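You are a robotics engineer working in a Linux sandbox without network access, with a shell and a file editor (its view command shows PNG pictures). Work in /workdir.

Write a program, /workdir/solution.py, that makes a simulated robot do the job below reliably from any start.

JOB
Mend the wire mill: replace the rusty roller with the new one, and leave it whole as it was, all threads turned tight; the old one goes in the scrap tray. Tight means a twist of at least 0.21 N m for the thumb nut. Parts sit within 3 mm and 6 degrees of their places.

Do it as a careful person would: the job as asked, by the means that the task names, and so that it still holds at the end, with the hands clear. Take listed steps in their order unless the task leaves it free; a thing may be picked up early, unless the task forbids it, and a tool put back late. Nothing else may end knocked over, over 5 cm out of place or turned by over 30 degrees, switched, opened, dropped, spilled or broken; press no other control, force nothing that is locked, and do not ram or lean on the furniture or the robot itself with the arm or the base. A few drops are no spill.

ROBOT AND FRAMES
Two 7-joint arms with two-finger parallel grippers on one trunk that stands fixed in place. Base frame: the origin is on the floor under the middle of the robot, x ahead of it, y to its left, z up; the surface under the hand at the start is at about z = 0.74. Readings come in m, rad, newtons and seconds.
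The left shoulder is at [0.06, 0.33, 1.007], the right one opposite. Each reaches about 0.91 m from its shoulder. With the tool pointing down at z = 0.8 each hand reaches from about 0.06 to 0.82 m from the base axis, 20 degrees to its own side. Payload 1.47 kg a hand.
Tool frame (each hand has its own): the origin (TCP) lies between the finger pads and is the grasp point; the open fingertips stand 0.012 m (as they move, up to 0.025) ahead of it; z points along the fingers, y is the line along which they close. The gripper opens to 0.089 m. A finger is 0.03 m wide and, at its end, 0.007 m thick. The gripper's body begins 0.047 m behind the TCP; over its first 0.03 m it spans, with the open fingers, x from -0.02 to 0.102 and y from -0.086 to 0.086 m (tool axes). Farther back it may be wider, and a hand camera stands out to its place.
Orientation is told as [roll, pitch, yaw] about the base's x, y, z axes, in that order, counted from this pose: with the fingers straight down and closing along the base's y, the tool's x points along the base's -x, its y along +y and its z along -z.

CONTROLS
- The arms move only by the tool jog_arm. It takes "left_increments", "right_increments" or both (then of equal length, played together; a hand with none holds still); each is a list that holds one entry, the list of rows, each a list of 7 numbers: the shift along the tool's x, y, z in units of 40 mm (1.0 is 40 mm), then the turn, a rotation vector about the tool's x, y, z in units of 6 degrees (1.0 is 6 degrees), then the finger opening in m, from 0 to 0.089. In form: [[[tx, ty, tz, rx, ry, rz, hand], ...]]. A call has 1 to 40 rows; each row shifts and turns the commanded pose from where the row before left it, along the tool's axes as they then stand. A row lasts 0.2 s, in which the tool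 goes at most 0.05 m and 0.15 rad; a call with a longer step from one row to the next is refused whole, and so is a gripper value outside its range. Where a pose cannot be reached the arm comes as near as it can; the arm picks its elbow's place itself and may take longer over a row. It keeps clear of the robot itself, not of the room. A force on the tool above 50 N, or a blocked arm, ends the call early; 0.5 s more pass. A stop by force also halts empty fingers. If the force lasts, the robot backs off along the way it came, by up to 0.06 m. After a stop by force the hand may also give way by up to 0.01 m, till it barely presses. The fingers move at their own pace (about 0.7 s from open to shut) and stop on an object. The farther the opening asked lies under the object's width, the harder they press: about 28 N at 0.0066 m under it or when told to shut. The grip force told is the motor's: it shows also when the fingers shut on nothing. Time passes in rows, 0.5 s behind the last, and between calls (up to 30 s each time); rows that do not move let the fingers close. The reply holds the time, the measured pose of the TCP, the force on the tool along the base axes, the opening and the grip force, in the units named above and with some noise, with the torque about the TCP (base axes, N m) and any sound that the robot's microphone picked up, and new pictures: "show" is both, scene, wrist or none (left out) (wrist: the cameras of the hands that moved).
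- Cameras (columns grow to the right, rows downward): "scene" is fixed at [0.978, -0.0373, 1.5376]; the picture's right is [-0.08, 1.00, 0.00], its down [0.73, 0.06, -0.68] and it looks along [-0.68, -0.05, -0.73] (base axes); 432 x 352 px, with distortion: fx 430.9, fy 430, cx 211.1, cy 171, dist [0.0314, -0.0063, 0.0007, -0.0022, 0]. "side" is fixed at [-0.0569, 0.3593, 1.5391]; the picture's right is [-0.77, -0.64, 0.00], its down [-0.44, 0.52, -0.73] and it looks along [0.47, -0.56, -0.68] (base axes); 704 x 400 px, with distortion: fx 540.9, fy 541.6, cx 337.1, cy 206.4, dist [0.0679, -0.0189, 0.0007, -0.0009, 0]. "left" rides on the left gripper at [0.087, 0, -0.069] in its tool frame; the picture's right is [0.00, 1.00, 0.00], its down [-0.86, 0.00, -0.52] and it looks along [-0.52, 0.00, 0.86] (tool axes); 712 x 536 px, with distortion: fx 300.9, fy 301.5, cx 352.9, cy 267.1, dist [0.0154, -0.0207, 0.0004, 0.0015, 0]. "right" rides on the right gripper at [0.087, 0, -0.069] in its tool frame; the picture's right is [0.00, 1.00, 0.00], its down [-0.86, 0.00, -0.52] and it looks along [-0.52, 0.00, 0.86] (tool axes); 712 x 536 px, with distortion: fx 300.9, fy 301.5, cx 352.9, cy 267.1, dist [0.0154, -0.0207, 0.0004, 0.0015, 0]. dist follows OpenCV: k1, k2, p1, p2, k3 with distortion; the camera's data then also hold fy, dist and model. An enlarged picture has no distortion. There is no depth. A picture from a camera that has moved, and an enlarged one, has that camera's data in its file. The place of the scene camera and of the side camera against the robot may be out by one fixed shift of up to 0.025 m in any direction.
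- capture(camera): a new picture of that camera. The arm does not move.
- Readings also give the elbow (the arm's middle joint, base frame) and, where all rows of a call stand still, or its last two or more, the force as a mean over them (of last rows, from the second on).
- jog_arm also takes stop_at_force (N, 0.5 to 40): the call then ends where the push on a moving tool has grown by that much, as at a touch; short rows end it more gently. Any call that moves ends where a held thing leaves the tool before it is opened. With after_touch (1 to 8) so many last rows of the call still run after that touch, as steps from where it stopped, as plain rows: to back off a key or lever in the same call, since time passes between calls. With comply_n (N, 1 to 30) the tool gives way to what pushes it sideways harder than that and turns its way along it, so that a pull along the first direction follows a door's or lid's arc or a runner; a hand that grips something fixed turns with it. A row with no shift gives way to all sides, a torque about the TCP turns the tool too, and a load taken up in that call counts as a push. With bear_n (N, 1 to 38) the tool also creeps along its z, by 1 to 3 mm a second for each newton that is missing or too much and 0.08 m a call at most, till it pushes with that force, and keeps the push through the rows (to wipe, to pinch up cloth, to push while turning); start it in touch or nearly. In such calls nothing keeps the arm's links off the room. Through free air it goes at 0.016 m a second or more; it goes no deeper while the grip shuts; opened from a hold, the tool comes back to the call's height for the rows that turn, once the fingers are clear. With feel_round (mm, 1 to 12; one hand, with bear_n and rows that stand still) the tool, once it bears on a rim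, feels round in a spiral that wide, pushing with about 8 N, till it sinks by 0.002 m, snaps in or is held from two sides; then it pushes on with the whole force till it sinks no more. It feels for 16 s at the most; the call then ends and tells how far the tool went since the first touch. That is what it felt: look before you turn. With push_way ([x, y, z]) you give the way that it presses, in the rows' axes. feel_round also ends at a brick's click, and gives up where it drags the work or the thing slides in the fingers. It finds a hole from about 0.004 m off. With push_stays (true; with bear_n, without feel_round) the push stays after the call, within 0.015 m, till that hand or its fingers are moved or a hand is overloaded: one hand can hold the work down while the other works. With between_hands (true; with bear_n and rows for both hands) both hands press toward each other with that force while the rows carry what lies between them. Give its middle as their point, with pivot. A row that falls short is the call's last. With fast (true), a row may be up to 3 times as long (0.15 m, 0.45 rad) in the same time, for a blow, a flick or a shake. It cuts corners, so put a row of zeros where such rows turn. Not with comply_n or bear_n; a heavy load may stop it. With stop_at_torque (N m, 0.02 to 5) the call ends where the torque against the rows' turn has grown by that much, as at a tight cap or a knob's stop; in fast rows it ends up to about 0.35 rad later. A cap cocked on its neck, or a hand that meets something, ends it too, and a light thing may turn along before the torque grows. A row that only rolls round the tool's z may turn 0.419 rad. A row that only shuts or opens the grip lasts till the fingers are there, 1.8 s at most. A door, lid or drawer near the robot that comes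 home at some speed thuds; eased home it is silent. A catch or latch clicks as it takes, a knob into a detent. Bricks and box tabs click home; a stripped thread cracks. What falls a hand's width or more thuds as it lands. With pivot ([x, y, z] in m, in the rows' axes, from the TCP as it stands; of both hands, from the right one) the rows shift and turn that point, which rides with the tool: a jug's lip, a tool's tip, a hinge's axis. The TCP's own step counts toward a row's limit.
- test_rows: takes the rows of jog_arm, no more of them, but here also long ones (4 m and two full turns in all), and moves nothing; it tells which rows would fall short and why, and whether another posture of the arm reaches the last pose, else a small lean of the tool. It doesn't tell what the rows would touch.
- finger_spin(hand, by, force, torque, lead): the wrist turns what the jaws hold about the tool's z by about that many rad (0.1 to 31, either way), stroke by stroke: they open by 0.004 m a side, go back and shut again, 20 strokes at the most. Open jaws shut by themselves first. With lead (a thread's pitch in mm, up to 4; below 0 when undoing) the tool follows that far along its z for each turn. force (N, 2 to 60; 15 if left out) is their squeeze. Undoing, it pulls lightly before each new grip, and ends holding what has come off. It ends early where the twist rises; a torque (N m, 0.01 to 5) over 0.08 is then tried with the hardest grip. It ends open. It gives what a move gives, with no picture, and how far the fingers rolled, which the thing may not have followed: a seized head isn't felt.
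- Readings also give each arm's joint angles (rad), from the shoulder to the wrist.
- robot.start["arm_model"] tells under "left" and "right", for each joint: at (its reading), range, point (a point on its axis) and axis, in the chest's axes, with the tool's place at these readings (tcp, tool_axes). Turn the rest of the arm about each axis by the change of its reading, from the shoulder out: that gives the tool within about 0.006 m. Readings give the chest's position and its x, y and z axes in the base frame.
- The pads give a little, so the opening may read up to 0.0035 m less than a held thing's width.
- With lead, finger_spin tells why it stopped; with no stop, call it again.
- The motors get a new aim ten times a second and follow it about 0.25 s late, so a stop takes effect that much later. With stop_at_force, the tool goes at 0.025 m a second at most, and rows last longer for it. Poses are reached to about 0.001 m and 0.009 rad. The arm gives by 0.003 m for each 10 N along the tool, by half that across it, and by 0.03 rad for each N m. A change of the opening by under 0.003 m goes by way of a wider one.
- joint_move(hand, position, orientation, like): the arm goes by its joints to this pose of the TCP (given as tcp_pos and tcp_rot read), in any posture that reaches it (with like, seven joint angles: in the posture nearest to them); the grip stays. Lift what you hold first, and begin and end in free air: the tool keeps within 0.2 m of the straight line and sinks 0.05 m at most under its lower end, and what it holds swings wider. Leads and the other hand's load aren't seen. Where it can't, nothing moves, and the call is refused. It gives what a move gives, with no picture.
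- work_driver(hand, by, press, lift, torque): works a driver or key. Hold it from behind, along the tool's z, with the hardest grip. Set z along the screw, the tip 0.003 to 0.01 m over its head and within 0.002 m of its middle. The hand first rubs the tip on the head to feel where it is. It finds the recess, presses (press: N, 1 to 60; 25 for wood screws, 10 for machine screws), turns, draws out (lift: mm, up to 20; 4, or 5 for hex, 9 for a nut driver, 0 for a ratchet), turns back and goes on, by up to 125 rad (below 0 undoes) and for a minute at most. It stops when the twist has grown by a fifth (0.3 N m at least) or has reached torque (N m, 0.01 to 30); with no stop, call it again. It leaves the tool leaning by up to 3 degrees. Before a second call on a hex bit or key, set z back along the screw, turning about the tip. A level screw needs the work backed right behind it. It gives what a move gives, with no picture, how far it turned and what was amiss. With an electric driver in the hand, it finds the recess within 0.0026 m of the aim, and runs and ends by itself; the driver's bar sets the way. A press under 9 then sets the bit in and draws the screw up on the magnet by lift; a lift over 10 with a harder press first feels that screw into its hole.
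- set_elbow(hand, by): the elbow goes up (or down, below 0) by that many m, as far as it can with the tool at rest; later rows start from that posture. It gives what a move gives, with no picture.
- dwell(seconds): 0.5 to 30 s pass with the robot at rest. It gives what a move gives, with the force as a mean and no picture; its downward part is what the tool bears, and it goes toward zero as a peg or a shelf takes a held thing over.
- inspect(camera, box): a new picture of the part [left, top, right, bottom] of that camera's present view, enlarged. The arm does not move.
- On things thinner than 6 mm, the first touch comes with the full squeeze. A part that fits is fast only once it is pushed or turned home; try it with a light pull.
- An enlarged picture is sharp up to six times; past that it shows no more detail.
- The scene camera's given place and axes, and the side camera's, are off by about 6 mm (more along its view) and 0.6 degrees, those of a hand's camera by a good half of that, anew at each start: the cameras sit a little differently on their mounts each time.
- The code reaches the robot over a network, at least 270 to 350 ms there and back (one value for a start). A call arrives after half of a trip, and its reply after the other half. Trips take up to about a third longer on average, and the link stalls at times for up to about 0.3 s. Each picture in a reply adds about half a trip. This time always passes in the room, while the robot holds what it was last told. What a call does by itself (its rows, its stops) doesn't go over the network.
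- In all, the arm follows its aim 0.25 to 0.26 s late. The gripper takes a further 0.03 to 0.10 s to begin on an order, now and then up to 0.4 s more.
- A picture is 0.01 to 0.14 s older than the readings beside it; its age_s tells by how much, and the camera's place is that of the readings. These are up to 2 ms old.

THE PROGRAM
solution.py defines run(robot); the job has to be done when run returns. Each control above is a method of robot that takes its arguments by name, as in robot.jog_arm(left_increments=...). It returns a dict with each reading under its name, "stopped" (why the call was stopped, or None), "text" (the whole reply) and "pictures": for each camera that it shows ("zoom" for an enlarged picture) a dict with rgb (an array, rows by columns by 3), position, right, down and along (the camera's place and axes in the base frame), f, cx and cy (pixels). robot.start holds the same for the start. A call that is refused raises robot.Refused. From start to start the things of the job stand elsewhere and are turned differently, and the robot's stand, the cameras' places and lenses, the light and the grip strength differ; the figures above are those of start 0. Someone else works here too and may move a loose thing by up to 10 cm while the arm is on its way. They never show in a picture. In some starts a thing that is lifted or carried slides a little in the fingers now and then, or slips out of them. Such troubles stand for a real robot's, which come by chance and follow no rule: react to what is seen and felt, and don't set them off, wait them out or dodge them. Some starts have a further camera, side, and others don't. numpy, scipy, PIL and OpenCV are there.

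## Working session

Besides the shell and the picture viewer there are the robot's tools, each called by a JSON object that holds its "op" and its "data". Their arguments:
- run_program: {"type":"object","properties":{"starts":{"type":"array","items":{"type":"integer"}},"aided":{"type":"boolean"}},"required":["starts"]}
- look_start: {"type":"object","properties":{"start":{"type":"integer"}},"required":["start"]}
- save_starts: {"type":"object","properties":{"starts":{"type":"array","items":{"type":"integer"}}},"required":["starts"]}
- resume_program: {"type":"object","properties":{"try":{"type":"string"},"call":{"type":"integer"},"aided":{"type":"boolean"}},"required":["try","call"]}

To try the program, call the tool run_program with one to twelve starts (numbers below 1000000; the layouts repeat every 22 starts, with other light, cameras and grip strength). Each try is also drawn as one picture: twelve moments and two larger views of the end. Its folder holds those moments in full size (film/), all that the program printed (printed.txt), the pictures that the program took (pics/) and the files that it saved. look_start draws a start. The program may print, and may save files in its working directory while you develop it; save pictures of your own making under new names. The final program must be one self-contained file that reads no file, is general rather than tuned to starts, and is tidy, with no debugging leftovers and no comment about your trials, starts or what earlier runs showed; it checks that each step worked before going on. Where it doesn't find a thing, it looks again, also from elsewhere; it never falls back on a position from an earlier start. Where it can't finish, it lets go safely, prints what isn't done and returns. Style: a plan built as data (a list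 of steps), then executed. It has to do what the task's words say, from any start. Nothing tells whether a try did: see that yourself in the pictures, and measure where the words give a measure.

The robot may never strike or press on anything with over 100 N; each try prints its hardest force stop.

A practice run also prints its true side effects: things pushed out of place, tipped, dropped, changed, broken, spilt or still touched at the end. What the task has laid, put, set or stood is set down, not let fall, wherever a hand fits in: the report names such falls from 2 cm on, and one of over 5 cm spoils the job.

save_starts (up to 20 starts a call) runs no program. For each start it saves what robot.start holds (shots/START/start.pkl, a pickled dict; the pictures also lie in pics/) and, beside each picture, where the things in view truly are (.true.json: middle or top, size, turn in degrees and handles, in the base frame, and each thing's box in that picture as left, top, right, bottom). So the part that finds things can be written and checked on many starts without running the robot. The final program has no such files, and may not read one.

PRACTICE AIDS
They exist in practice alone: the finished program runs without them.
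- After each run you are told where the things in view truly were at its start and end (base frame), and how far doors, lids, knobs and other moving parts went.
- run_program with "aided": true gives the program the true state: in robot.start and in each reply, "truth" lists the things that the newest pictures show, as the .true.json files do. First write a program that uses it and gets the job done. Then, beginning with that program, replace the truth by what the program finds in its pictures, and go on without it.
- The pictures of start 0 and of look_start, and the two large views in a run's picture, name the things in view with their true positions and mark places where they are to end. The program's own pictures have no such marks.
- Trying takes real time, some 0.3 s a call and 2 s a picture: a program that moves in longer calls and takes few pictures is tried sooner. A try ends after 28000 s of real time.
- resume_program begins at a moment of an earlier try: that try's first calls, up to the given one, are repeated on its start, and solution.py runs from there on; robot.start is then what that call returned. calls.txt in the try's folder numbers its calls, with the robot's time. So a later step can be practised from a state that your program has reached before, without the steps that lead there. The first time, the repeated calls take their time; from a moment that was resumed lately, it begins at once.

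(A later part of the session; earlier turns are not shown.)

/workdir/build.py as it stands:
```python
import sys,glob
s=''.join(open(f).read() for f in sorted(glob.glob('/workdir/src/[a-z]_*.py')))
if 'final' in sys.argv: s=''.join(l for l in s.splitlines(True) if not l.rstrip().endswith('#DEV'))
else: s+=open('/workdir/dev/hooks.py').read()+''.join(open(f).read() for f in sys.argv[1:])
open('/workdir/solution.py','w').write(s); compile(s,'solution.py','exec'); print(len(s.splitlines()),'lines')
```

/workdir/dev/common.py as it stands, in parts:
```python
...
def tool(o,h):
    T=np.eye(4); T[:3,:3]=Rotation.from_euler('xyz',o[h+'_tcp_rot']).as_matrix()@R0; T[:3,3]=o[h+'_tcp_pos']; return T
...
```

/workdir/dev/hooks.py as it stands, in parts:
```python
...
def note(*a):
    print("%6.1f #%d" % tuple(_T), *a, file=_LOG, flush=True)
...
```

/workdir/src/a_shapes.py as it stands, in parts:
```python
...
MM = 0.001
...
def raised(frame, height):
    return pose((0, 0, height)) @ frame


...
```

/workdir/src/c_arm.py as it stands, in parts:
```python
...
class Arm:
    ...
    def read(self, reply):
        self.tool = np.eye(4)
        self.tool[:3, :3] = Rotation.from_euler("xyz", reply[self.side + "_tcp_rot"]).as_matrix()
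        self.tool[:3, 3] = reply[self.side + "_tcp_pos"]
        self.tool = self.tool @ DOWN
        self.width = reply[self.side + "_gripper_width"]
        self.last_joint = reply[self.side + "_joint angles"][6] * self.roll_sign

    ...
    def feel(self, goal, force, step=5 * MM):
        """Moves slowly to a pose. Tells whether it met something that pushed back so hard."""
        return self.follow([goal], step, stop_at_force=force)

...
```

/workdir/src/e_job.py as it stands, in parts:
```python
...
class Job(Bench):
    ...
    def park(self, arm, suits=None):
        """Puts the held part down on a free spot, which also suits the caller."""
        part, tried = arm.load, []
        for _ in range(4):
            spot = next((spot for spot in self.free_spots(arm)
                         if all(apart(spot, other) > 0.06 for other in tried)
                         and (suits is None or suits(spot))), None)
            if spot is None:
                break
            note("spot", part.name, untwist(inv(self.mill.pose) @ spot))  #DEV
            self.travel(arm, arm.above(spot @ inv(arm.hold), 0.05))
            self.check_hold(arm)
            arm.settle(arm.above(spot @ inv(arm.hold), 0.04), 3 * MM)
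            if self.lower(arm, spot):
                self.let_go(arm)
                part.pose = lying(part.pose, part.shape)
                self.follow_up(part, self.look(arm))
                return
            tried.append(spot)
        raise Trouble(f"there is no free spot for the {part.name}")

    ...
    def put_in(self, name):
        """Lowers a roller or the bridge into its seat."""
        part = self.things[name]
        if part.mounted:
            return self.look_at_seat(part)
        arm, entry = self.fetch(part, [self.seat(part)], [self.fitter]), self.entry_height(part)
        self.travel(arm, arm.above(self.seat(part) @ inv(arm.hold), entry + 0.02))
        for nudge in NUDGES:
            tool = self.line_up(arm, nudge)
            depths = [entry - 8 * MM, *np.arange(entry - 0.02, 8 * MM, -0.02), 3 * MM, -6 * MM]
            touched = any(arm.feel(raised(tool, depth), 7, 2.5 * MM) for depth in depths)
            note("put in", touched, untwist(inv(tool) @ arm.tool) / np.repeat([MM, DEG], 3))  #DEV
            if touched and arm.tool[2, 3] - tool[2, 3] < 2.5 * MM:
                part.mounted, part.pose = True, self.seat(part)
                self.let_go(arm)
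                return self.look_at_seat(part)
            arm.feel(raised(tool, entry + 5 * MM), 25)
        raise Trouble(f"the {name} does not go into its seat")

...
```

View /workdir/v/plan.png

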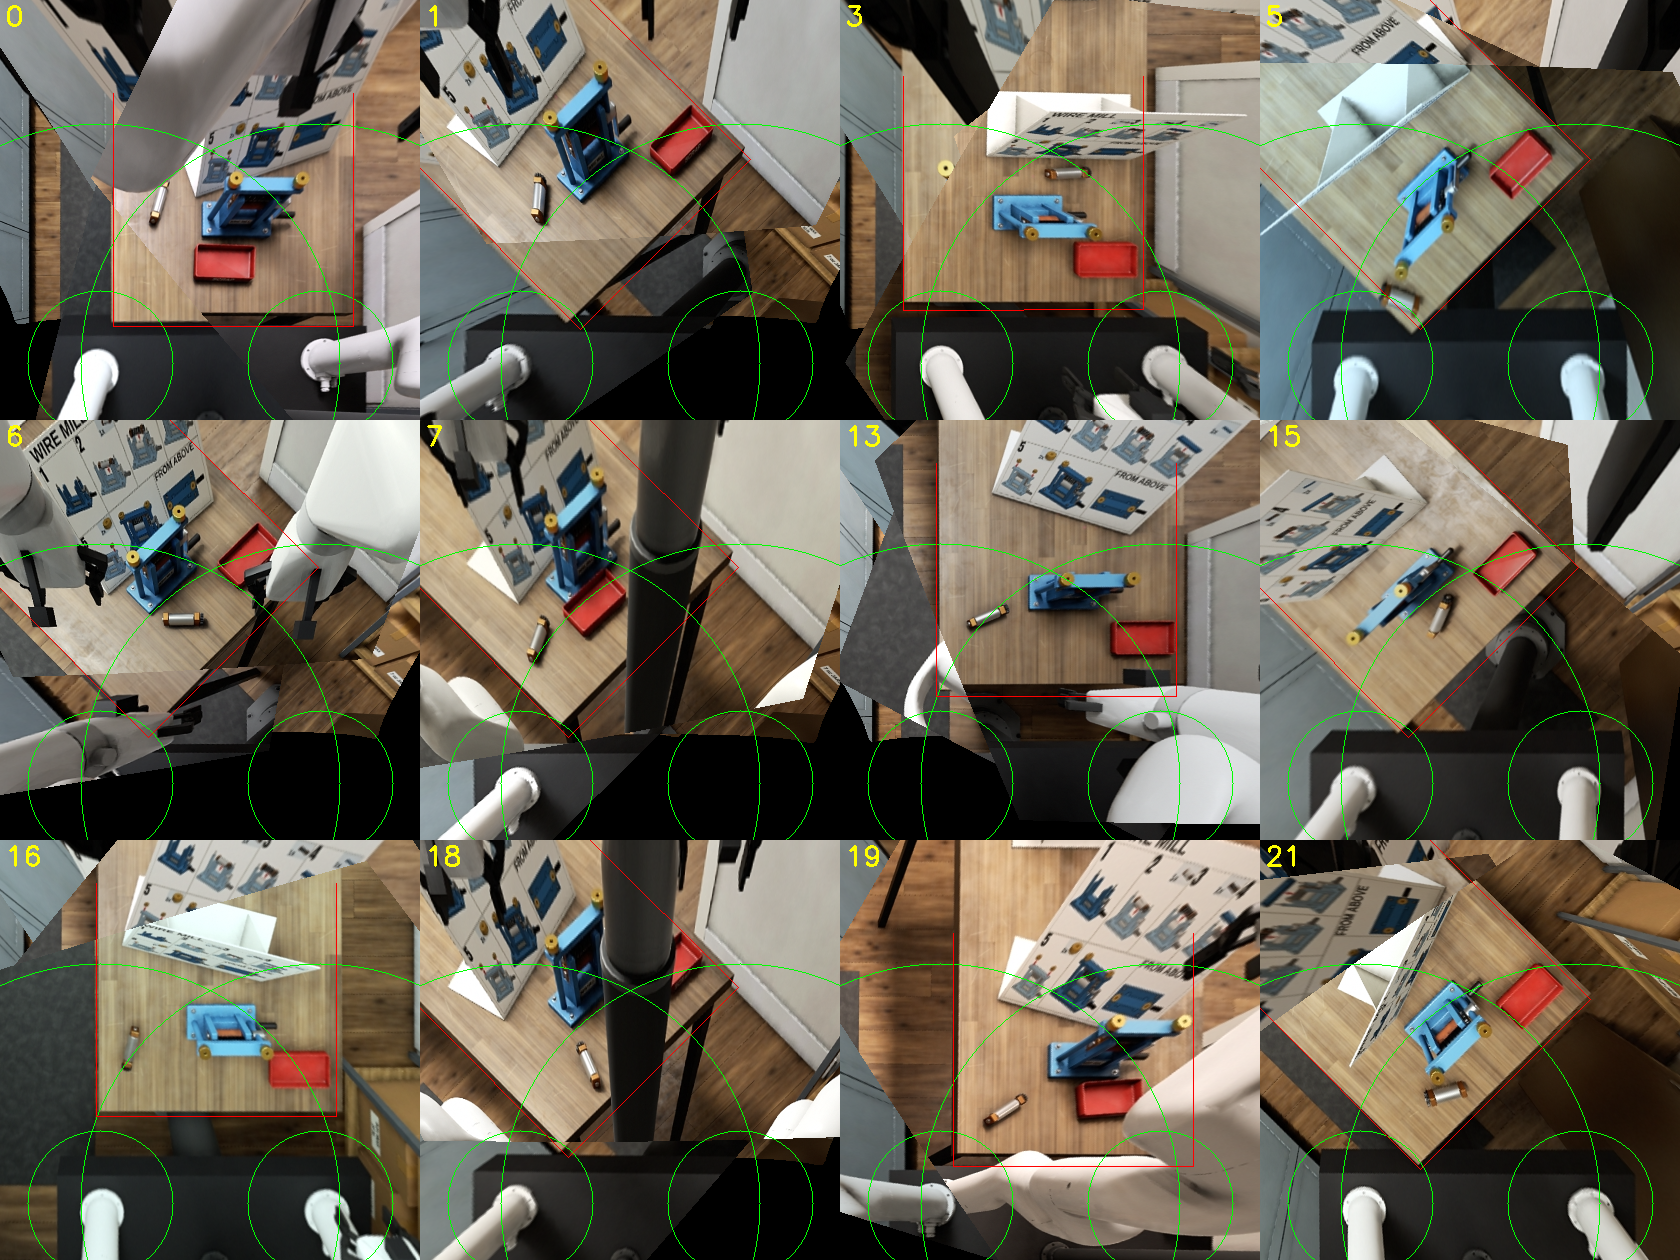

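```bash
cd /workdir; python3 - <<'EOF'
s=open('src/e_job.py').read()
old=s[s.index("            depths = [entry - 8 * MM"):s.index("            note(\"put in\"")]
new='''            for _ in range(4):
                left = arm.tool[2, 3] - tool[2, 3]
                depths = [entry - 8 * MM, *np.arange(entry - 0.02, 8 * MM, -0.02), 3 * MM, -7 * MM]
                touched = any(arm.feel(raised(tool, depth), 14, 2.5 * MM) for depth in depths if depth < left)
                if not 2.5 * MM < arm.tool[2, 3] - tool[2, 3] < min(left - MM, entry - 5 * MM):
                    break
'''
s=s.replace(old,new)
open('src/e_job.py','w').write(s)
EOF
python3 build.py
```

```text
1446 lines
```

{"op": "run_program", "data": {"starts": [23,24,26,27,30,32,33,34,35,36,39,41], "aided": true}}

```text
start 23: the program ran to its end; ended at 735 s after 372 calls; force stops 1, the hardest at 50 N; side effects: none; picture: runs/016_start23/film.png
truly, at the start (base frame, m): new roller middle [0.525, 0.26, 0.755], turned -5.0 degrees; grooved roller middle [0.632, 0.103, 0.846], turned -45.0 degrees; mill bridge middle [0.629, 0.106, 0.869], turned -45.0 degrees; thumb nut middle [0.573, 0.162, 0.885], turned -45.0 degrees; thumb nut middle [0.685, 0.05, 0.885], turned -45.0 degrees; rusty roller middle [0.632, 0.103, 0.815], turned -45.0 degrees; scrap top [0.693, -0.148, 0.744], turned -45.0 degrees
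truly, at the end (base frame, m): new roller middle [0.632, 0.104, 0.815], turned -45.0 degrees; grooved roller middle [0.633, 0.103, 0.846], turned -45.0 degrees; mill bridge middle [0.613, 0.079, 0.862], turned -22.0 degrees; thumb nut middle [0.502, 0.064, 0.748], turned 167.0 degrees; thumb nut middle [0.728, 0.178, 0.748], turned -39.0 degrees; rusty roller middle [0.69, -0.146, 0.759], turned 135.0 degrees; scrap top [0.693, -0.148, 0.744], turned -45.0 degrees
Could not put back the bridge: the left arm fell short of its aim.
Could not clear the hand: the left arm was stopped: stopped in row 5 (left hand): the force on the tool passed its limit at 50 N (the readings are from after the stop); the commanded pose is now the measured one.
Could not put back the bridge: the bridge slipped out of the left hand.
Could not put back the bridge: no hand can get at the bridge.
Could not put back the bridge: no hand can get at the bridge.
Not done: put back the bridge; screw on the crank-side nut; screw on the other nut; tighten the other nut; tighten the crank-side nut.
sim time 735.1 calls 372 cpu 94

start 24: the program ran to its end; ended at 810 s after 373 calls; force stops 0; side effects: none; picture: runs/016_start24/film.png
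truly, at the start (base frame, m): new roller middle [0.503, -0.147, 0.755], turned 40.0 degrees; grooved roller middle [0.52, -0.325, 0.846], turned -90.0 degrees; mill bridge middle [0.52, -0.32, 0.869], turned -90.0 degrees; thumb nut middle [0.52, -0.241, 0.885], turned -90.0 degrees; thumb nut middle [0.52, -0.399, 0.885], turned -90.0 degrees; rusty roller middle [0.52, -0.325, 0.815], turned -90.0 degrees; scrap top [0.385, -0.545, 0.744], turned -90.0 degrees; scrap tray middle [0.385, -0.545, 0.752], turned -90.0 degrees; wire mill leaflet middle [0.709, -0.43, 0.873], turned -96.0 degrees
truly, at the end (base frame, m): new roller middle [0.52, -0.325, 0.815], turned -90.0 degrees; grooved roller middle [0.52, -0.324, 0.845], turned -90.0 degrees; mill bridge middle [0.521, -0.32, 0.868], turned -90.0 degrees; thumb nut middle [0.52, -0.241, 0.885], turned 22.0 degrees; thumb nut middle [0.52, -0.399, 0.885], turned -28.0 degrees; rusty roller middle [0.386, -0.542, 0.759], turned 90.0 degrees; scrap top [0.385, -0.545, 0.744], turned -90.0 degrees; scrap tray middle [0.385, -0.545, 0.752], turned -90.0 degrees
The mill is mended.
sim time 809.5 calls 373 cpu 88

start 26: the program ran to its end; ended at 800 s after 379 calls; force stops 0; side effects: none; picture: runs/016_start26/film.png
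truly, at the start (base frame, m): new roller middle [0.398, 0.191, 0.755], turned -128.0 degrees; grooved roller middle [0.52, 0.075, 0.846], turned -90.0 degrees; mill bridge middle [0.52, 0.08, 0.869], turned -90.0 degrees; thumb nut middle [0.52, 0.159, 0.885], turned -90.0 degrees; thumb nut middle [0.52, 0.001, 0.885], turned -90.0 degrees; rusty roller middle [0.52, 0.075, 0.815], turned -90.0 degrees; scrap top [0.385, -0.145, 0.744], turned -90.0 degrees; scrap tray middle [0.385, -0.145, 0.752], turned -90.0 degrees
truly, at the end (base frame, m): new roller middle [0.52, 0.076, 0.815], turned -90.0 degrees; grooved roller middle [0.52, 0.076, 0.845], turned -90.0 degrees; mill bridge middle [0.521, 0.081, 0.868], turned -90.0 degrees; thumb nut middle [0.52, 0.159, 0.885], turned 140.0 degrees; thumb nut middle [0.52, 0.001, 0.885], turned -123.0 degrees; rusty roller middle [0.386, -0.15, 0.759], turned -90.0 degrees; scrap top [0.385, -0.145, 0.744], turned -90.0 degrees
The mill is mended.
sim time 799.7 calls 379 cpu 74

start 27: the program ran to its end; ended at 522 s after 233 calls; force stops 0; side effects: none; picture: runs/016_start27/film.png
truly, at the start (base frame, m): new roller middle [0.307, 0.202, 0.755], turned 69.0 degrees; grooved roller middle [0.632, 0.103, 0.846], turned -45.0 degrees; mill bridge middle [0.629, 0.106, 0.869], turned -45.0 degrees; thumb nut middle [0.573, 0.162, 0.885], turned -45.0 degrees; thumb nut middle [0.685, 0.05, 0.885], turned -45.0 degrees; rusty roller middle [0.632, 0.103, 0.815], turned -45.0 degrees; scrap top [0.693, -0.148, 0.744], turned -45.0 degrees
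truly, at the end (base frame, m): new roller middle [0.632, 0.104, 0.815], turned -45.0 degrees; grooved roller middle [0.543, 0.209, 0.755], turned 44.0 degrees; mill bridge middle [0.686, 0.221, 0.748], turned -45.0 degrees; thumb nut middle [0.488, 0.078, 0.748], turned 123.0 degrees; thumb nut middle [0.544, 0.021, 0.748], turned -50.0 degrees; rusty roller middle [0.69, -0.146, 0.759], turned 135.0 degrees; scrap top [0.693, -0.148, 0.744], turned -45.0 degrees
Could not put back the grooved roller: the grooved roller slipped out of the left hand.
Could not put back the grooved roller: no hand can get at the grooved roller.
Could not put back the grooved roller: no hand can get at the grooved roller.
Could not put back the grooved roller: no hand can get at the grooved roller.
Not done: put back the grooved roller; put back the bridge; screw on the crank-side nut; screw on the other nut; tighten the other nut; tighten the crank-side nut.
sim time 522.1 calls 233 cpu 74

start 30: the program ran to its end; ended at 644 s after 245 calls; force stops 0; side effects: none; picture: runs/016_start30/film.png
truly, at the start (base frame, m): new roller middle [0.632, 0.194, 0.755], turned 67.0 degrees; grooved roller middle [0.52, 0.075, 0.846], turned -90.0 degrees; mill bridge middle [0.52, 0.08, 0.869], turned -90.0 degrees; thumb nut middle [0.52, 0.159, 0.885], turned -90.0 degrees; thumb nut middle [0.52, 0.001, 0.885], turned -90.0 degrees; rusty roller middle [0.52, 0.075, 0.815], turned -90.0 degrees; scrap top [0.385, -0.145, 0.744], turned -90.0 degrees; scrap tray middle [0.385, -0.145, 0.752], turned -90.0 degrees
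truly, at the end (base frame, m): new roller middle [0.52, 0.074, 0.815], turned -90.0 degrees; grooved roller middle [0.743, -0.161, 0.755], turned 125.0 degrees; mill bridge middle [0.462, 0.239, 0.748], turned 0.0 degrees; thumb nut middle [0.642, 0.06, 0.748], turned -145.0 degrees; thumb nut middle [0.39, 0.062, 0.748], turned -178.0 degrees; rusty roller middle [0.385, -0.151, 0.759], turned -91.0 degrees; scrap top [0.385, -0.145, 0.744], turned -90.0 degrees
Could not unscrew the crank-side nut: the crank-side nut slipped out of the left hand.
Could not take out the grooved roller: the grooved roller slipped out of the left hand.
Could not put in the new roller: the new roller slipped out of the left hand.
Could not put back the grooved roller: no hand can get at the grooved roller.
Could not put back the grooved roller: no hand can get at the grooved roller.
Could not clear the hand: the left arm fell short of its aim.
Could not put back the grooved roller: no hand can get at the grooved roller.
Could not clear the hand: the left arm fell short of its aim.
Could not put back the grooved roller: no hand can get at the grooved roller.
Could not clear the hand: the left arm fell short of its aim.
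Not done: put back the grooved roller; put back the bridge; screw on the crank-side nut; screw on the other nut; tighten the other nut; tighten the crank-side nut.
sim time 644.1 calls 245 cpu 107

start 32: the program ran to its end; ended at 386 s after 165 calls; force stops 0; side effects: none; picture: runs/016_start32/film.png
truly, at the start (base frame, m): new roller middle [0.565, 0.212, 0.755], turned -134.0 degrees; grooved roller middle [0.47, 0.025, 0.846], turned -90.0 degrees; mill bridge middle [0.47, 0.03, 0.869], turned -90.0 degrees; thumb nut middle [0.47, 0.109, 0.885], turned -90.0 degrees; thumb nut middle [0.47, -0.049, 0.885], turned -90.0 degrees; rusty roller middle [0.47, 0.025, 0.815], turned -90.0 degrees; scrap top [0.335, -0.195, 0.744], turned -90.0 degrees; scrap tray middle [0.335, -0.195, 0.752], turned -90.0 degrees
truly, at the end (base frame, m): new roller middle [0.565, 0.212, 0.755], turned -134.0 degrees; grooved roller middle [0.468, 0.026, 0.861], turned -90.0 degrees; mill bridge middle [0.389, 0.19, 0.748], turned 45.0 degrees; thumb nut middle [0.59, -0.01, 0.748], turned 150.0 degrees; thumb nut middle [0.349, 0.05, 0.748], turned -163.0 degrees; rusty roller middle [0.47, 0.025, 0.815], turned -90.0 degrees; scrap top [0.335, -0.195, 0.744], turned -90.0 degrees; scrap tray middle [0.335, -0.195, 0.752], turned -90.0 degrees
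Could not take out the grooved roller: the left arm fell short of its aim.
Could not clear the hand: the left arm fell short of its aim.
Could not lay the rusty roller in the scrap tray: the grooved roller slipped out of the left hand.
Could not lay the rusty roller in the scrap tray: the rusty roller is not seen in its seat.
Could not lay the rusty roller in the scrap tray: the rusty roller is not seen in its seat.
Could not lay the rusty roller in the scrap tray: the rusty roller is not seen in its seat.
Not done: lay the rusty roller in the scrap tray; put in the new roller; put back the grooved roller; put back the bridge; screw on the crank-side nut; screw on the other nut; tighten the other nut; tighten the crank-side nut.
sim time 385.6 calls 165 cpu 54

start 33: the program ran to its end; ended at 69 s after 20 calls; force stops 0; side effects: none; picture: runs/016_start33/film.png
truly, at the start (base frame, m): new roller middle [0.494, 0.245, 0.755], turned -139.0 degrees; grooved roller middle [0.668, 0.138, 0.846], turned -45.0 degrees; mill bridge middle [0.665, 0.141, 0.869], turned -45.0 degrees; thumb nut middle [0.609, 0.197, 0.885], turned -45.0 degrees; thumb nut middle [0.721, 0.086, 0.885], turned -45.0 degrees; rusty roller middle [0.668, 0.138, 0.815], turned -45.0 degrees; scrap top [0.728, -0.113, 0.744], turned -45.0 degrees
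truly, at the end (base frame, m): new roller middle [0.494, 0.245, 0.755], turned -139.0 degrees; grooved roller middle [0.668, 0.138, 0.846], turned -45.0 degrees; mill bridge middle [0.665, 0.141, 0.869], turned -45.0 degrees; thumb nut middle [0.609, 0.197, 0.885], turned -45.0 degrees; thumb nut middle [0.721, 0.086, 0.885], turned -45.0 degrees; rusty roller middle [0.668, 0.138, 0.815], turned -45.0 degrees; scrap top [0.728, -0.113, 0.744], turned -45.0 degrees
Could not unscrew the crank-side nut: the left arm fell short of its aim.
Could not clear the hand: the left arm fell short of its aim.
Could not unscrew the crank-side nut: the left arm fell short of its aim.
Could not clear the hand: the left arm fell short of its aim.
Could not unscrew the crank-side nut: the left arm fell short of its aim.
Could not clear the hand: the left arm fell short of its aim.
Could not unscrew the crank-side nut: the left arm fell short of its aim.
Not done: unscrew the crank-side nut; unscrew the other nut; lift off the bridge; take out the grooved roller; lay the rusty roller in the scrap tray; put in the new roller; put back the grooved roller; put back the bridge; screw on the crank-side nut; screw on the other nut; tighten the other nut; tighten the crank-side nut.
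sim time 68.9 calls 20 cpu 25

start 34: the program ran to its end; ended at 373 s after 156 calls; force stops 0; side effects: none; picture: runs/016_start34/film.png
truly, at the start (base frame, m): new roller middle [0.361, 0.176, 0.755], turned 54.0 degrees; grooved roller middle [0.47, 0.025, 0.846], turned -90.0 degrees; mill bridge middle [0.47, 0.03, 0.869], turned -90.0 degrees; thumb nut middle [0.47, 0.109, 0.885], turned -90.0 degrees; thumb nut middle [0.47, -0.049, 0.885], turned -90.0 degrees; rusty roller middle [0.47, 0.025, 0.815], turned -90.0 degrees; scrap top [0.335, -0.195, 0.744], turned -90.0 degrees; scrap tray middle [0.335, -0.195, 0.752], turned -90.0 degrees
truly, at the end (base frame, m): new roller middle [0.361, 0.176, 0.755], turned 54.0 degrees; grooved roller middle [0.47, 0.025, 0.846], turned -90.0 degrees; mill bridge middle [0.25, 0.07, 0.748], turned -90.0 degrees; thumb nut middle [0.551, 0.189, 0.748], turned 148.0 degrees; thumb nut middle [0.35, 0.029, 0.748], turned 166.0 degrees; rusty roller middle [0.47, 0.025, 0.815], turned -90.0 degrees; scrap top [0.335, -0.195, 0.744], turned -90.0 degrees; scrap tray middle [0.335, -0.195, 0.752], turned -90.0 degrees
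Could not take out the grooved roller: the left arm fell short of its aim.
Could not clear the hand: the left arm fell short of its aim.
Could not lay the rusty roller in the scrap tray: the grooved roller slipped out of the left hand.
Could not lay the rusty roller in the scrap tray: the rusty roller is not seen in its seat.
Could not lay the rusty roller in the scrap tray: the rusty roller is not seen in its seat.
Could not lay the rusty roller in the scrap tray: the rusty roller is not seen in its seat.
Not done: lay the rusty roller in the scrap tray; put in the new roller; put back the grooved roller; put back the bridge; screw on the crank-side nut; screw on the other nut; tighten the other nut; tighten the crank-side nut.
sim time 372.8 calls 156 cpu 64

start 35: the program ran to its end; ended at 1032 s after 564 calls; force stops 0; side effects: none; picture: runs/016_start35/film.png
truly, at the start (base frame, m): new roller middle [0.55, 0.203, 0.755], turned -68.0 degrees; grooved roller middle [0.62, -0.025, 0.846], turned -90.0 degrees; mill bridge middle [0.62, -0.02, 0.869], turned -90.0 degrees; thumb nut middle [0.62, 0.059, 0.885], turned -90.0 degrees; thumb nut middle [0.62, -0.099, 0.885], turned -90.0 degrees; rusty roller middle [0.62, -0.025, 0.815], turned -90.0 degrees; scrap top [0.485, -0.245, 0.744], turned -90.0 degrees; scrap tray middle [0.485, -0.245, 0.752], turned -90.0 degrees
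truly, at the end (base frame, m): new roller middle [0.62, -0.024, 0.815], turned -90.0 degrees; grooved roller middle [0.62, -0.025, 0.845], turned -90.0 degrees; mill bridge middle [0.621, -0.02, 0.868], turned -90.0 degrees; thumb nut middle [0.62, 0.059, 0.885], turned -72.0 degrees; thumb nut middle [0.62, -0.099, 0.885], turned -48.0 degrees; rusty roller middle [0.484, -0.249, 0.759], turned -90.0 degrees; scrap top [0.485, -0.245, 0.744], turned -90.0 degrees; scrap tray middle [0.485, -0.245, 0.752], turned -90.0 degrees
Could not screw on the crank-side nut: the fingers missed the crank-side nut.
The mill is mended.
sim time 1031.6 calls 564 cpu 80

start 36: the program ran to its end; ended at 382 s after 176 calls; force stops 3, the hardest at 50 N; side effects: none; picture: runs/016_start36/film.png
truly, at the start (base frame, m): new roller middle [0.432, 0.216, 0.755], turned 180.0 degrees; grooved roller middle [0.668, 0.138, 0.846], turned -45.0 degrees; mill bridge middle [0.665, 0.141, 0.869], turned -45.0 degrees; thumb nut middle [0.609, 0.197, 0.885], turned -45.0 degrees; thumb nut middle [0.721, 0.086, 0.885], turned -45.0 degrees; rusty roller middle [0.668, 0.138, 0.815], turned -45.0 degrees; scrap top [0.728, -0.113, 0.744], turned -45.0 degrees
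truly, at the end (base frame, m): new roller middle [0.432, 0.216, 0.755], turned 180.0 degrees; grooved roller middle [0.668, 0.138, 0.846], turned -45.0 degrees; mill bridge middle [0.649, 0.118, 0.864], turned -24.0 degrees; thumb nut middle [0.58, 0.055, 0.748], turned -54.0 degrees; thumb nut middle [0.721, 0.086, 0.891], turned -82.0 degrees; rusty roller middle [0.668, 0.138, 0.815], turned -45.0 degrees; scrap top [0.728, -0.113, 0.744], turned -45.0 degrees
Could not unscrew the crank-side nut: the left arm was stopped: stopped in row 4 (left hand): the force on the tool passed its limit at 50 N (the readings are from after the stop); the commanded pose is now the measured one.
Could not clear the hand: the left arm fell short of its aim.
Could not unscrew the other nut: the left arm fell short of its aim.
Could not clear the hand: the crank-side nut slipped out of the left hand.
Could not unscrew the other nut: the crank-side nut slipped out of the left hand.
Could not lift off the bridge: the bridge is stuck in the mill.
Could not lift off the bridge: the bridge is stuck in the mill.
Could not lift off the bridge: the left arm was stopped: stopped in row 5 (left hand): the force on the tool passed its limit at 50 N (the readings are from after the stop); the commanded pose is now the measured one.
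Could not clear the hand: the left arm was stopped: stopped in row 4 (left hand): the force on the tool passed its limit at 50 N (the readings are from after the stop); the commanded pose is now the measured one.
Could not take out the grooved roller: the bridge slipped out of the left hand.
Could not take out the grooved roller: the grooved roller is not seen in its seat.
Could not take out the grooved roller: the grooved roller is not seen in its seat.
Could not take out the grooved roller: the grooved roller is not seen in its seat.
Not done: take out the grooved roller; lay the rusty roller in the scrap tray; put in the new roller; put back the grooved roller; put back the bridge; screw on the crank-side nut; screw on the other nut; tighten the other nut; tighten the crank-side nut.
sim time 381.9 calls 176 cpu 46

start 39: the program ran to its end; ended at 959 s after 471 calls; force stops 0; side effects: none; picture: runs/016_start39/film.png
truly, at the start (base frame, m): new roller middle [0.534, 0.061, 0.755], turned 93.0 degrees; grooved roller middle [0.668, -0.074, 0.846], turned -45.0 degrees; mill bridge middle [0.665, -0.071, 0.869], turned -45.0 degrees; thumb nut middle [0.609, -0.015, 0.885], turned -45.0 degrees; thumb nut middle [0.721, -0.126, 0.885], turned -45.0 degrees; rusty roller middle [0.668, -0.074, 0.815], turned -45.0 degrees; scrap top [0.728, -0.325, 0.744], turned -45.0 degrees
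truly, at the end (base frame, m): new roller middle [0.668, -0.074, 0.815], turned -45.0 degrees; grooved roller middle [0.667, -0.073, 0.845], turned -45.0 degrees; mill bridge middle [0.666, -0.071, 0.868], turned -45.0 degrees; thumb nut middle [0.609, -0.015, 0.885], turned -17.0 degrees; thumb nut middle [0.721, -0.126, 0.885], turned 9.0 degrees; rusty roller middle [0.733, -0.328, 0.759], turned -45.0 degrees; scrap top [0.728, -0.325, 0.744], turned -45.0 degrees
Could not put back the grooved roller: the fingers met something on their way to the grooved roller.
The mill is mended.
sim time 958.9 calls 471 cpu 97

start 41: the program ran to its end; ended at 772 s after 346 calls; force stops 0; side effects: none; picture: runs/016_start41/film.png
truly, at the start (base frame, m): new roller middle [0.322, 0.163, 0.755], turned -56.0 degrees; grooved roller middle [0.47, -0.075, 0.846], turned -90.0 degrees; mill bridge middle [0.47, -0.07, 0.869], turned -90.0 degrees; thumb nut middle [0.47, 0.009, 0.885], turned -90.0 degrees; thumb nut middle [0.47, -0.149, 0.885], turned -90.0 degrees; rusty roller middle [0.47, -0.075, 0.815], turned -90.0 degrees; scrap top [0.358, -0.139, 0.744], turned 95.0 degrees; scrap tray middle [0.358, -0.139, 0.752], turned 95.0 degrees; wire mill leaflet middle [0.687, -0.049, 0.873], turned -105.0 degrees
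truly, at the end (base frame, m): new roller middle [0.47, -0.075, 0.815], turned -90.0 degrees; grooved roller middle [0.47, -0.074, 0.845], turned -90.0 degrees; mill bridge middle [0.471, -0.07, 0.868], turned -90.0 degrees; thumb nut middle [0.47, 0.009, 0.885], turned -83.0 degrees; thumb nut middle [0.47, -0.149, 0.885], turned 100.0 degrees; rusty roller middle [0.359, -0.143, 0.759], turned -85.0 degrees; scrap top [0.358, -0.139, 0.744], turned 95.0 degrees
The mill is mended.
sim time 772.2 calls 346 cpu 78
```

```bash
cd /workdir; for s in 23 32 33 34 36 30; do echo "######## $s"; grep -m1 -B7 -A5 "fell short\|was stopped" runs/016_start$s/log.txt | grep -v "  sight" | cut -c1-420; done
```

```text
######## 23
 709.1 #358     jog l 1  [0.6229, 0.1122, 0.9094] [  0.6  11.4 135.2] F [-0.2, 0.8, -5.8] Tz 0.01 w 0.032 27.4 q [ 0.83  0.44 -0.57  1.76  0.43  0.88 -0.71] ez 1.2566 
 709.1 #358 settle [-0.606 -0.099 -0.497  0.079 -0.033 -0.114]
 710.8 #359     jog l 4 {'stop_at_force': 14} [0.6248, 0.1114, 0.9017] [  0.9  11.5 134.8] F [3.5, -1.2, -5.0] Tz 0.08 w 0.032 28.2 q [ 0.82  0.45 -0.55  1.76  0.44  0.87 -0.73] ez 1.2509 
 712.9 #360     jog l 6 {'stop_at_force': 14} [0.6237, 0.1109, 0.888] [  0.4  11.6 135. ] F [4.3, -2.3, -4.6] Tz 0.05 w 0.032 27.4 q [ 0.82  0.46 -0.55  1.78  0.45  0.82 -0.73] ez 1.2512 
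 714.8 #361     jog l 5 {'stop_at_force': 14} [0.624, 0.111, 0.885] [  0.4  11.7 135. ] F [-0.1, -0.3, 7.2] Tz 0.06 w 0.032 28.1 q [ 0.81  0.47 -0.54  1.78  0.46  0.82 -0.74] ez 1.25 
 714.8 #361 put in False [ 1.008 -0.028 -0.272  0.205  0.252  0.114]
 716.8 #362     jog l 6 {'stop_at_force': 25} [0.6241, 0.1097, 0.8979] [  0.8  10.6 135.8] F [16.6, -8.7, -17.7] Tz 0.32 w 0.032 27.9 q [ 0.82  0.46 -0.55  1.75  0.43  0.87 -0.7 ] ez 1.2495 
 716.8 #362 TROUBLE put back the bridge the left arm fell short of its aim
 716.8 #362 ===== clear the hand
 718.5 #363     jog l 7 {'stop_at_force': 25} [0.6221, 0.1109, 0.9015] [  1.3  10.1 136.4] F [4.5, -1.9, -8.4] Tz 0.15 w 0.032 28.4 q [ 0.81  0.45 -0.55  1.74  0.42  0.89 -0.68] ez 1.2486 stops so far: 1, the hardest at 50 N | stopped in row 5 (left hand): the force on the tool passed its limit at 50 N (the readings are from after the stop); the commanded pose is now the measured one
 718.5 #363 TROUBLE clear the hand the left arm was stopped: stopped in row 5 (left hand): the force on the tool passed its limit at 50 N (the readings are from after the stop); the commanded pose is now the measured one
 718.5 #363 ===== put back the bridge
 718.5 #363 travel left cruise 0.921 spare 0.0110 rows 11 [ 0.413 -0.529  0.841  2.1  ]
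######## 32
 331.5 #136 settle [ 0.098  0.575  0.4    0.229 -0.172 -0.092]
 332.8 #137     jog l 1  [0.4694, 0.03, 0.8618] [-0.4 -0.2 90. ] F [1.8, 0.3, -1.0] Tz -0.03 w 0.0294 26.1 q [ 2.63 -0.75 -1.8   1.99 -0.84  1.12 -0.36] ez 1.2142 
 334.3 #138     jog l 3 {'stop_at_force': 16} [0.4697, 0.0306, 0.8704] [-0.2  0.1 90. ] F [4.0, 0.0, -6.6] Tz -0.05 w 0.0294 26.8 q [ 2.62 -0.75 -1.78  1.98 -0.83  1.13 -0.38] ez 1.2164 
 336.1 #139     jog l 5 {'stop_at_force': 16} [0.467, 0.0294, 0.8928] [ 0.5  0.1 89.5] F [-0.3, 0.2, -6.1] Tz 0.0 w 0.0294 26.5 q [ 2.6  -0.73 -1.73  1.96 -0.78  1.18 -0.4 ] ez 1.221 
 336.1 #139 spot grooved roller [ 0.16   0.08   0.015  0.    -0.     2.356]
 336.1 #139 travel left cruise 0.960 spare 0.0107 rows 25 [ 0.671 -0.756  0.821  4.681]
 346.2 #140     jog l 25  [0.5238, -0.0693, 0.9622] [ -0.1   0.  175.7] F [0.3, -0.5, -5.2] Tz 0.03 w 0.0294 26.4 q [ 3.06 -1.07 -1.62  1.31 -1.08  1.65  1.16] ez 1.1455 left hand out of reach, approached as far as the arm can: row 15 (row 15: joint 1 at its end (1 is at the shoulder); short by 0.009 m and 0.122 rad)
 346.2 #140 TROUBLE take out the grooved roller the left arm fell short of its aim
 346.2 #140 ===== clear the hand
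 347.9 #141     jog l 7 {'stop_at_force': 25} [0.5258, -0.0672, 0.9746] [  0.1   0.  176.1] F [0.5, 0.5, -5.5] Tz -0.01 w 0.0294 26.0 q [ 3.06 -1.1  -1.56  1.28 -1.12  1.71  1.17] ez 1.1379 left hand out of reach, approached as far as the arm can: row 4 (row 4: joint 1 at its end (1 is at the shoulder); short by 0.003 m and 0.0 rad)
 347.9 #141 TROUBLE clear the hand the left arm fell short of its aim
 347.9 #141 ===== take out the grooved roller
 347.9 #141 ===== lay the rusty roller in the scrap tray
######## 33
  27.4 #9 search new roller 0.83 [ 0.498  0.248  0.755  0.    -0.    -2.43 ]
  27.4 #9 ===== unscrew the crank-side nut
  27.4 #9 travel left cruise 0.920 spare 0.0063 rows 33 [ 0.704 -0.354  0.92   1.222]
  51.6 #10     jog l 33  [0.7021, 0.1016, 0.9531] [ -0.1   0.2 111.5] F [0.8, 0.6, -1.1] Tz -0.02 w 0.0888 0.0 q [ 3.06 -1.23 -1.61  0.74 -1.31  1.79 -0.51] ez 1.1024 left hand out of reach, approached as far as the arm can: row 24 (row 24: joint 1 at its end (1 is at the shoulder); short by 0.004 m and 0.07 rad)
  51.6 #10 TROUBLE unscrew the crank-side nut the left arm fell short of its aim
  51.6 #10 ===== clear the hand
  53.0 #11     jog l 1  [0.7021, 0.1017, 0.9532] [ -0.1   0.2 111.6] F [-0.2, -0.8, 0.0] Tz 0.0 w 0.0412 0.1 q [ 3.06 -1.23 -1.61  0.74 -1.31  1.79 -0.51] ez 1.1043 
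  54.2 #12     jog l 4  [0.7017, 0.1025, 0.9606] [ -0.1   0.2 111.6] F [-0.8, 0.0, -0.3] Tz 0.01 w 0.0412 0.0 q [ 3.07 -1.22 -1.61  0.72 -1.31  1.81 -0.52] ez 1.1055 left hand out of reach, approached as far as the arm can: row 2 (row 2: joint 1 at its end (1 is at the shoulder); short by 0.008 m and 0.0 rad)
  54.2 #12 TROUBLE clear the hand the left arm fell short of its aim
  54.2 #12 ===== unscrew the crank-side nut
######## 34
 318.3 #126 settle [-0.117 -0.501 -0.     0.    -0.057  0.113]
 319.7 #127     jog l 1  [0.4705, 0.0304, 0.8621] [ 0.1 -0.1 89.8] F [-0.2, -1.8, -0.1] Tz -0.04 w 0.03 26.8 q [ 2.69 -0.63 -1.91  2.   -0.7   1.03 -0.46] ez 1.2354 
 321.2 #128     jog l 3 {'stop_at_force': 16} [0.4704, 0.0307, 0.8713] [ 0.1 -0.2 89.9] F [-1.9, 0.7, -5.3] Tz 0.05 w 0.0295 26.2 q [ 2.68 -0.62 -1.89  1.99 -0.69  1.06 -0.47] ez 1.235 
 323.1 #129     jog l 5 {'stop_at_force': 16} [0.4715, 0.0289, 0.8934] [-0.2  0.1 89.9] F [0.1, 0.3, -5.8] Tz -0.01 w 0.0295 26.2 q [ 2.64 -0.59 -1.84  1.97 -0.65  1.09 -0.48] ez 1.2396 
 323.1 #129 spot grooved roller [ 0.18   0.08   0.015  0.     0.    -0.785]
 323.1 #129 travel left cruise 0.960 spare 0.0108 rows 13 [ 0.686 -0.775  0.822  1.558]
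 330.9 #130     jog l 13  [0.5223, -0.0715, 0.9598] [ 0.  -0.1 64. ] F [-0.1, -1.1, -6.4] Tz -0.02 w 0.0295 26.3 q [ 3.06 -1.06 -1.64  1.31 -1.06  1.64 -0.79] ez 1.1453 left hand out of reach, approached as far as the arm can: row 7 (row 7: joint 1 at its end (1 is at the shoulder); short by 0.027 m and 0.105 rad)
 330.9 #130 TROUBLE take out the grooved roller the left arm fell short of its aim
 330.9 #130 ===== clear the hand
 333.1 #131     jog l 7 {'stop_at_force': 25} [0.5255, -0.0667, 0.9823] [-0.4  0.1 64.6] F [-0.8, 0.6, -5.9] Tz -0.01 w 0.0295 26.2 q [ 3.06 -1.09 -1.56  1.27 -1.11  1.71 -0.78] ez 1.1441 left hand out of reach, approached as far as the arm can: row 7 (row 7: joint 1 at its end (1 is at the shoulder); short by 0.004 m and 0.0 rad)
 333.1 #131 spot grooved roller [ 0.18   0.08   0.015  0.     0.    -0.785]
 333.1 #131 travel left cruise 0.840 spare 0.0189 rows 7 [ 0.686 -0.775  0.822  1.558]
 337.5 #132     jog l 7  [0.5263, -0.0676, 0.9791] [-0.4  0.1 64.6] F [0.3, 0.5, -5.6] Tz 0.04 w 0.0295 26.6 q [ 3.07 -1.09 -1.56  1.27 -1.12  1.71 -0.78] ez 1.1442 left hand out of reach, approached as far as the arm can: row 1 (row 1: joint 1 at its end (1 is at the shoulder); short by 0.027 m and 0.052 rad)
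######## 36
 120.8 #43     jog l 13  [0.7209, 0.0851, 0.911] [  0.   -0.3 -50.6] F [-1.4, 3.0, 0.9] Tz 0.01 w 0.032 27.9 q [ 0.52  1.09 -0.55  0.59  0.49  1.53  2.48] ez 1.1024 
 120.8 #43 stroke crank-side nut turned -4.98 height 6.01 False
 122.2 #44     jog l 3 {'stop_at_force': 5} [0.721, 0.0851, 0.911] [  0.   -0.1 -50.6] F [0.2, 3.4, -4.2] Tz 0.0 w 0.032 27.7 q [ 0.51  1.11 -0.55  0.56  0.49  1.54  2.49] ez 1.0966 
 123.3 #45     jog l 1  [0.7211, 0.085, 0.9111] [ -0.2   0.2 -50.7] F [-0.4, 2.9, -17.8] Tz 0.04 w 0.032 28.4 q [ 0.48  1.14 -0.54  0.48  0.48  1.58  2.5 ] ez 1.0881 
 123.3 #45 spot crank-side nut [-0.06  -0.12   0.011  0.    -0.     3.142]
 123.3 #45 travel left cruise 0.940 spare 0.0057 rows 30 [ 0.532 -0.451  0.818  2.71 ]
 130.7 #46     jog l 30  [0.7171, 0.0921, 0.9213] [ -0.3   0.4 -60.4] F [-2.6, 3.9, -5.1] Tz 0.03 w 0.0294 25.2 q [ 0.45  1.05 -0.32  0.59  0.28  1.53  2.36] ez 1.1091 stops so far: 1, the hardest at 50 N | stopped in row 4 (left hand): the force on the tool passed its limit at 50 N (the readings are from after the stop); the commanded pose is now the measured one
 130.7 #46 TROUBLE unscrew the crank-side nut the left arm was stopped: stopped in row 4 (left hand): the force on the tool passed its limit at 50 N (the readings are from after the stop); the commanded pose is now the measured one
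 130.7 #46 ===== clear the hand
 132.9 #47     jog l 4 {'stop_at_force': 25} [0.7172, 0.0921, 0.9218] [ -0.6   1.1 -60.1] F [9.4, -2.7, -19.3] Tz 0.01 w 0.0294 25.1 q [ 0.35  1.16 -0.02  0.35  0.01  1.65  2.44] ez 1.0723 stops so far: 1, the hardest at 50 N
 132.9 #47 TROUBLE clear the hand the left arm fell short of its aim
 132.9 #47 ===== unscrew the crank-side nut
 132.9 #47 ===== unscrew the other nut
######## 30
 631.6 #239     jog l 1  [0.402, -0.079, 1.0501] [-0.2  0.  29.9] F [0.1, 0.6, 0.5] Tz -0.01 w 0.0414 0.0 q [ 3.01 -0.44 -1.87  1.56 -0.42  1.45 -1.46] ez 1.2666 
 633.2 #240     jog l 4  [0.4018, -0.0785, 1.0806] [-0.2  0.  29.9] F [-0.9, 0.6, -0.5] Tz -0.02 w 0.0414 0.0 q [ 3.04 -0.44 -1.86  1.47 -0.42  1.54 -1.46] ez 1.2635 
 634.8 #241     jog l 2  [0.4013, -0.0778, 1.125] [-0.5  0.  30.3] F [-0.1, -0.9, 1.4] Tz 0.02 w 0.0414 0.1 q [ 3.06 -0.59 -1.67  1.29 -0.6   1.74 -1.37] ez 1.2488 
 634.8 #241 ===== put back the grooved roller
 634.8 #241 TROUBLE put back the grooved roller no hand can get at the grooved roller
 634.8 #241 ===== clear the hand
 635.9 #242     jog l 3  [0.4013, -0.0778, 1.125] [-0.5  0.  30.3] F [-0.2, -0.1, 0.3] Tz 0.0 w 0.0414 0.0 q [ 3.06 -0.59 -1.68  1.29 -0.6   1.74 -1.37] ez 1.2447 left hand out of reach, approached as far as the arm can: row 1 (row 1: joint 1 at its end (1 is at the shoulder); short by 0.01 m and 0.0 rad)
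 635.9 #242 TROUBLE clear the hand the left arm fell short of its aim
 635.9 #242 ===== put back the grooved roller
 635.9 #242 TROUBLE put back the grooved roller no hand can get at the grooved roller
 635.9 #242 ===== clear the hand
 637.0 #243     jog l 3  [0.4025, -0.0773, 1.1292] [-0.8  0.4 30.2] F [-0.5, -0.6, -1.0] Tz 0.02 w 0.0414 0.0 q [ 3.06 -0.62 -1.64  1.27 -0.63  1.76 -1.35] ez 1.245 left hand out of reach, approached as far as the arm can: row 1 (row 1: joint 1 at its end (1 is at the shoulder); short by 0.006 m and 0.0 rad)
 637.0 #243 TROUBLE clear the hand the left arm fell short of its aim
```

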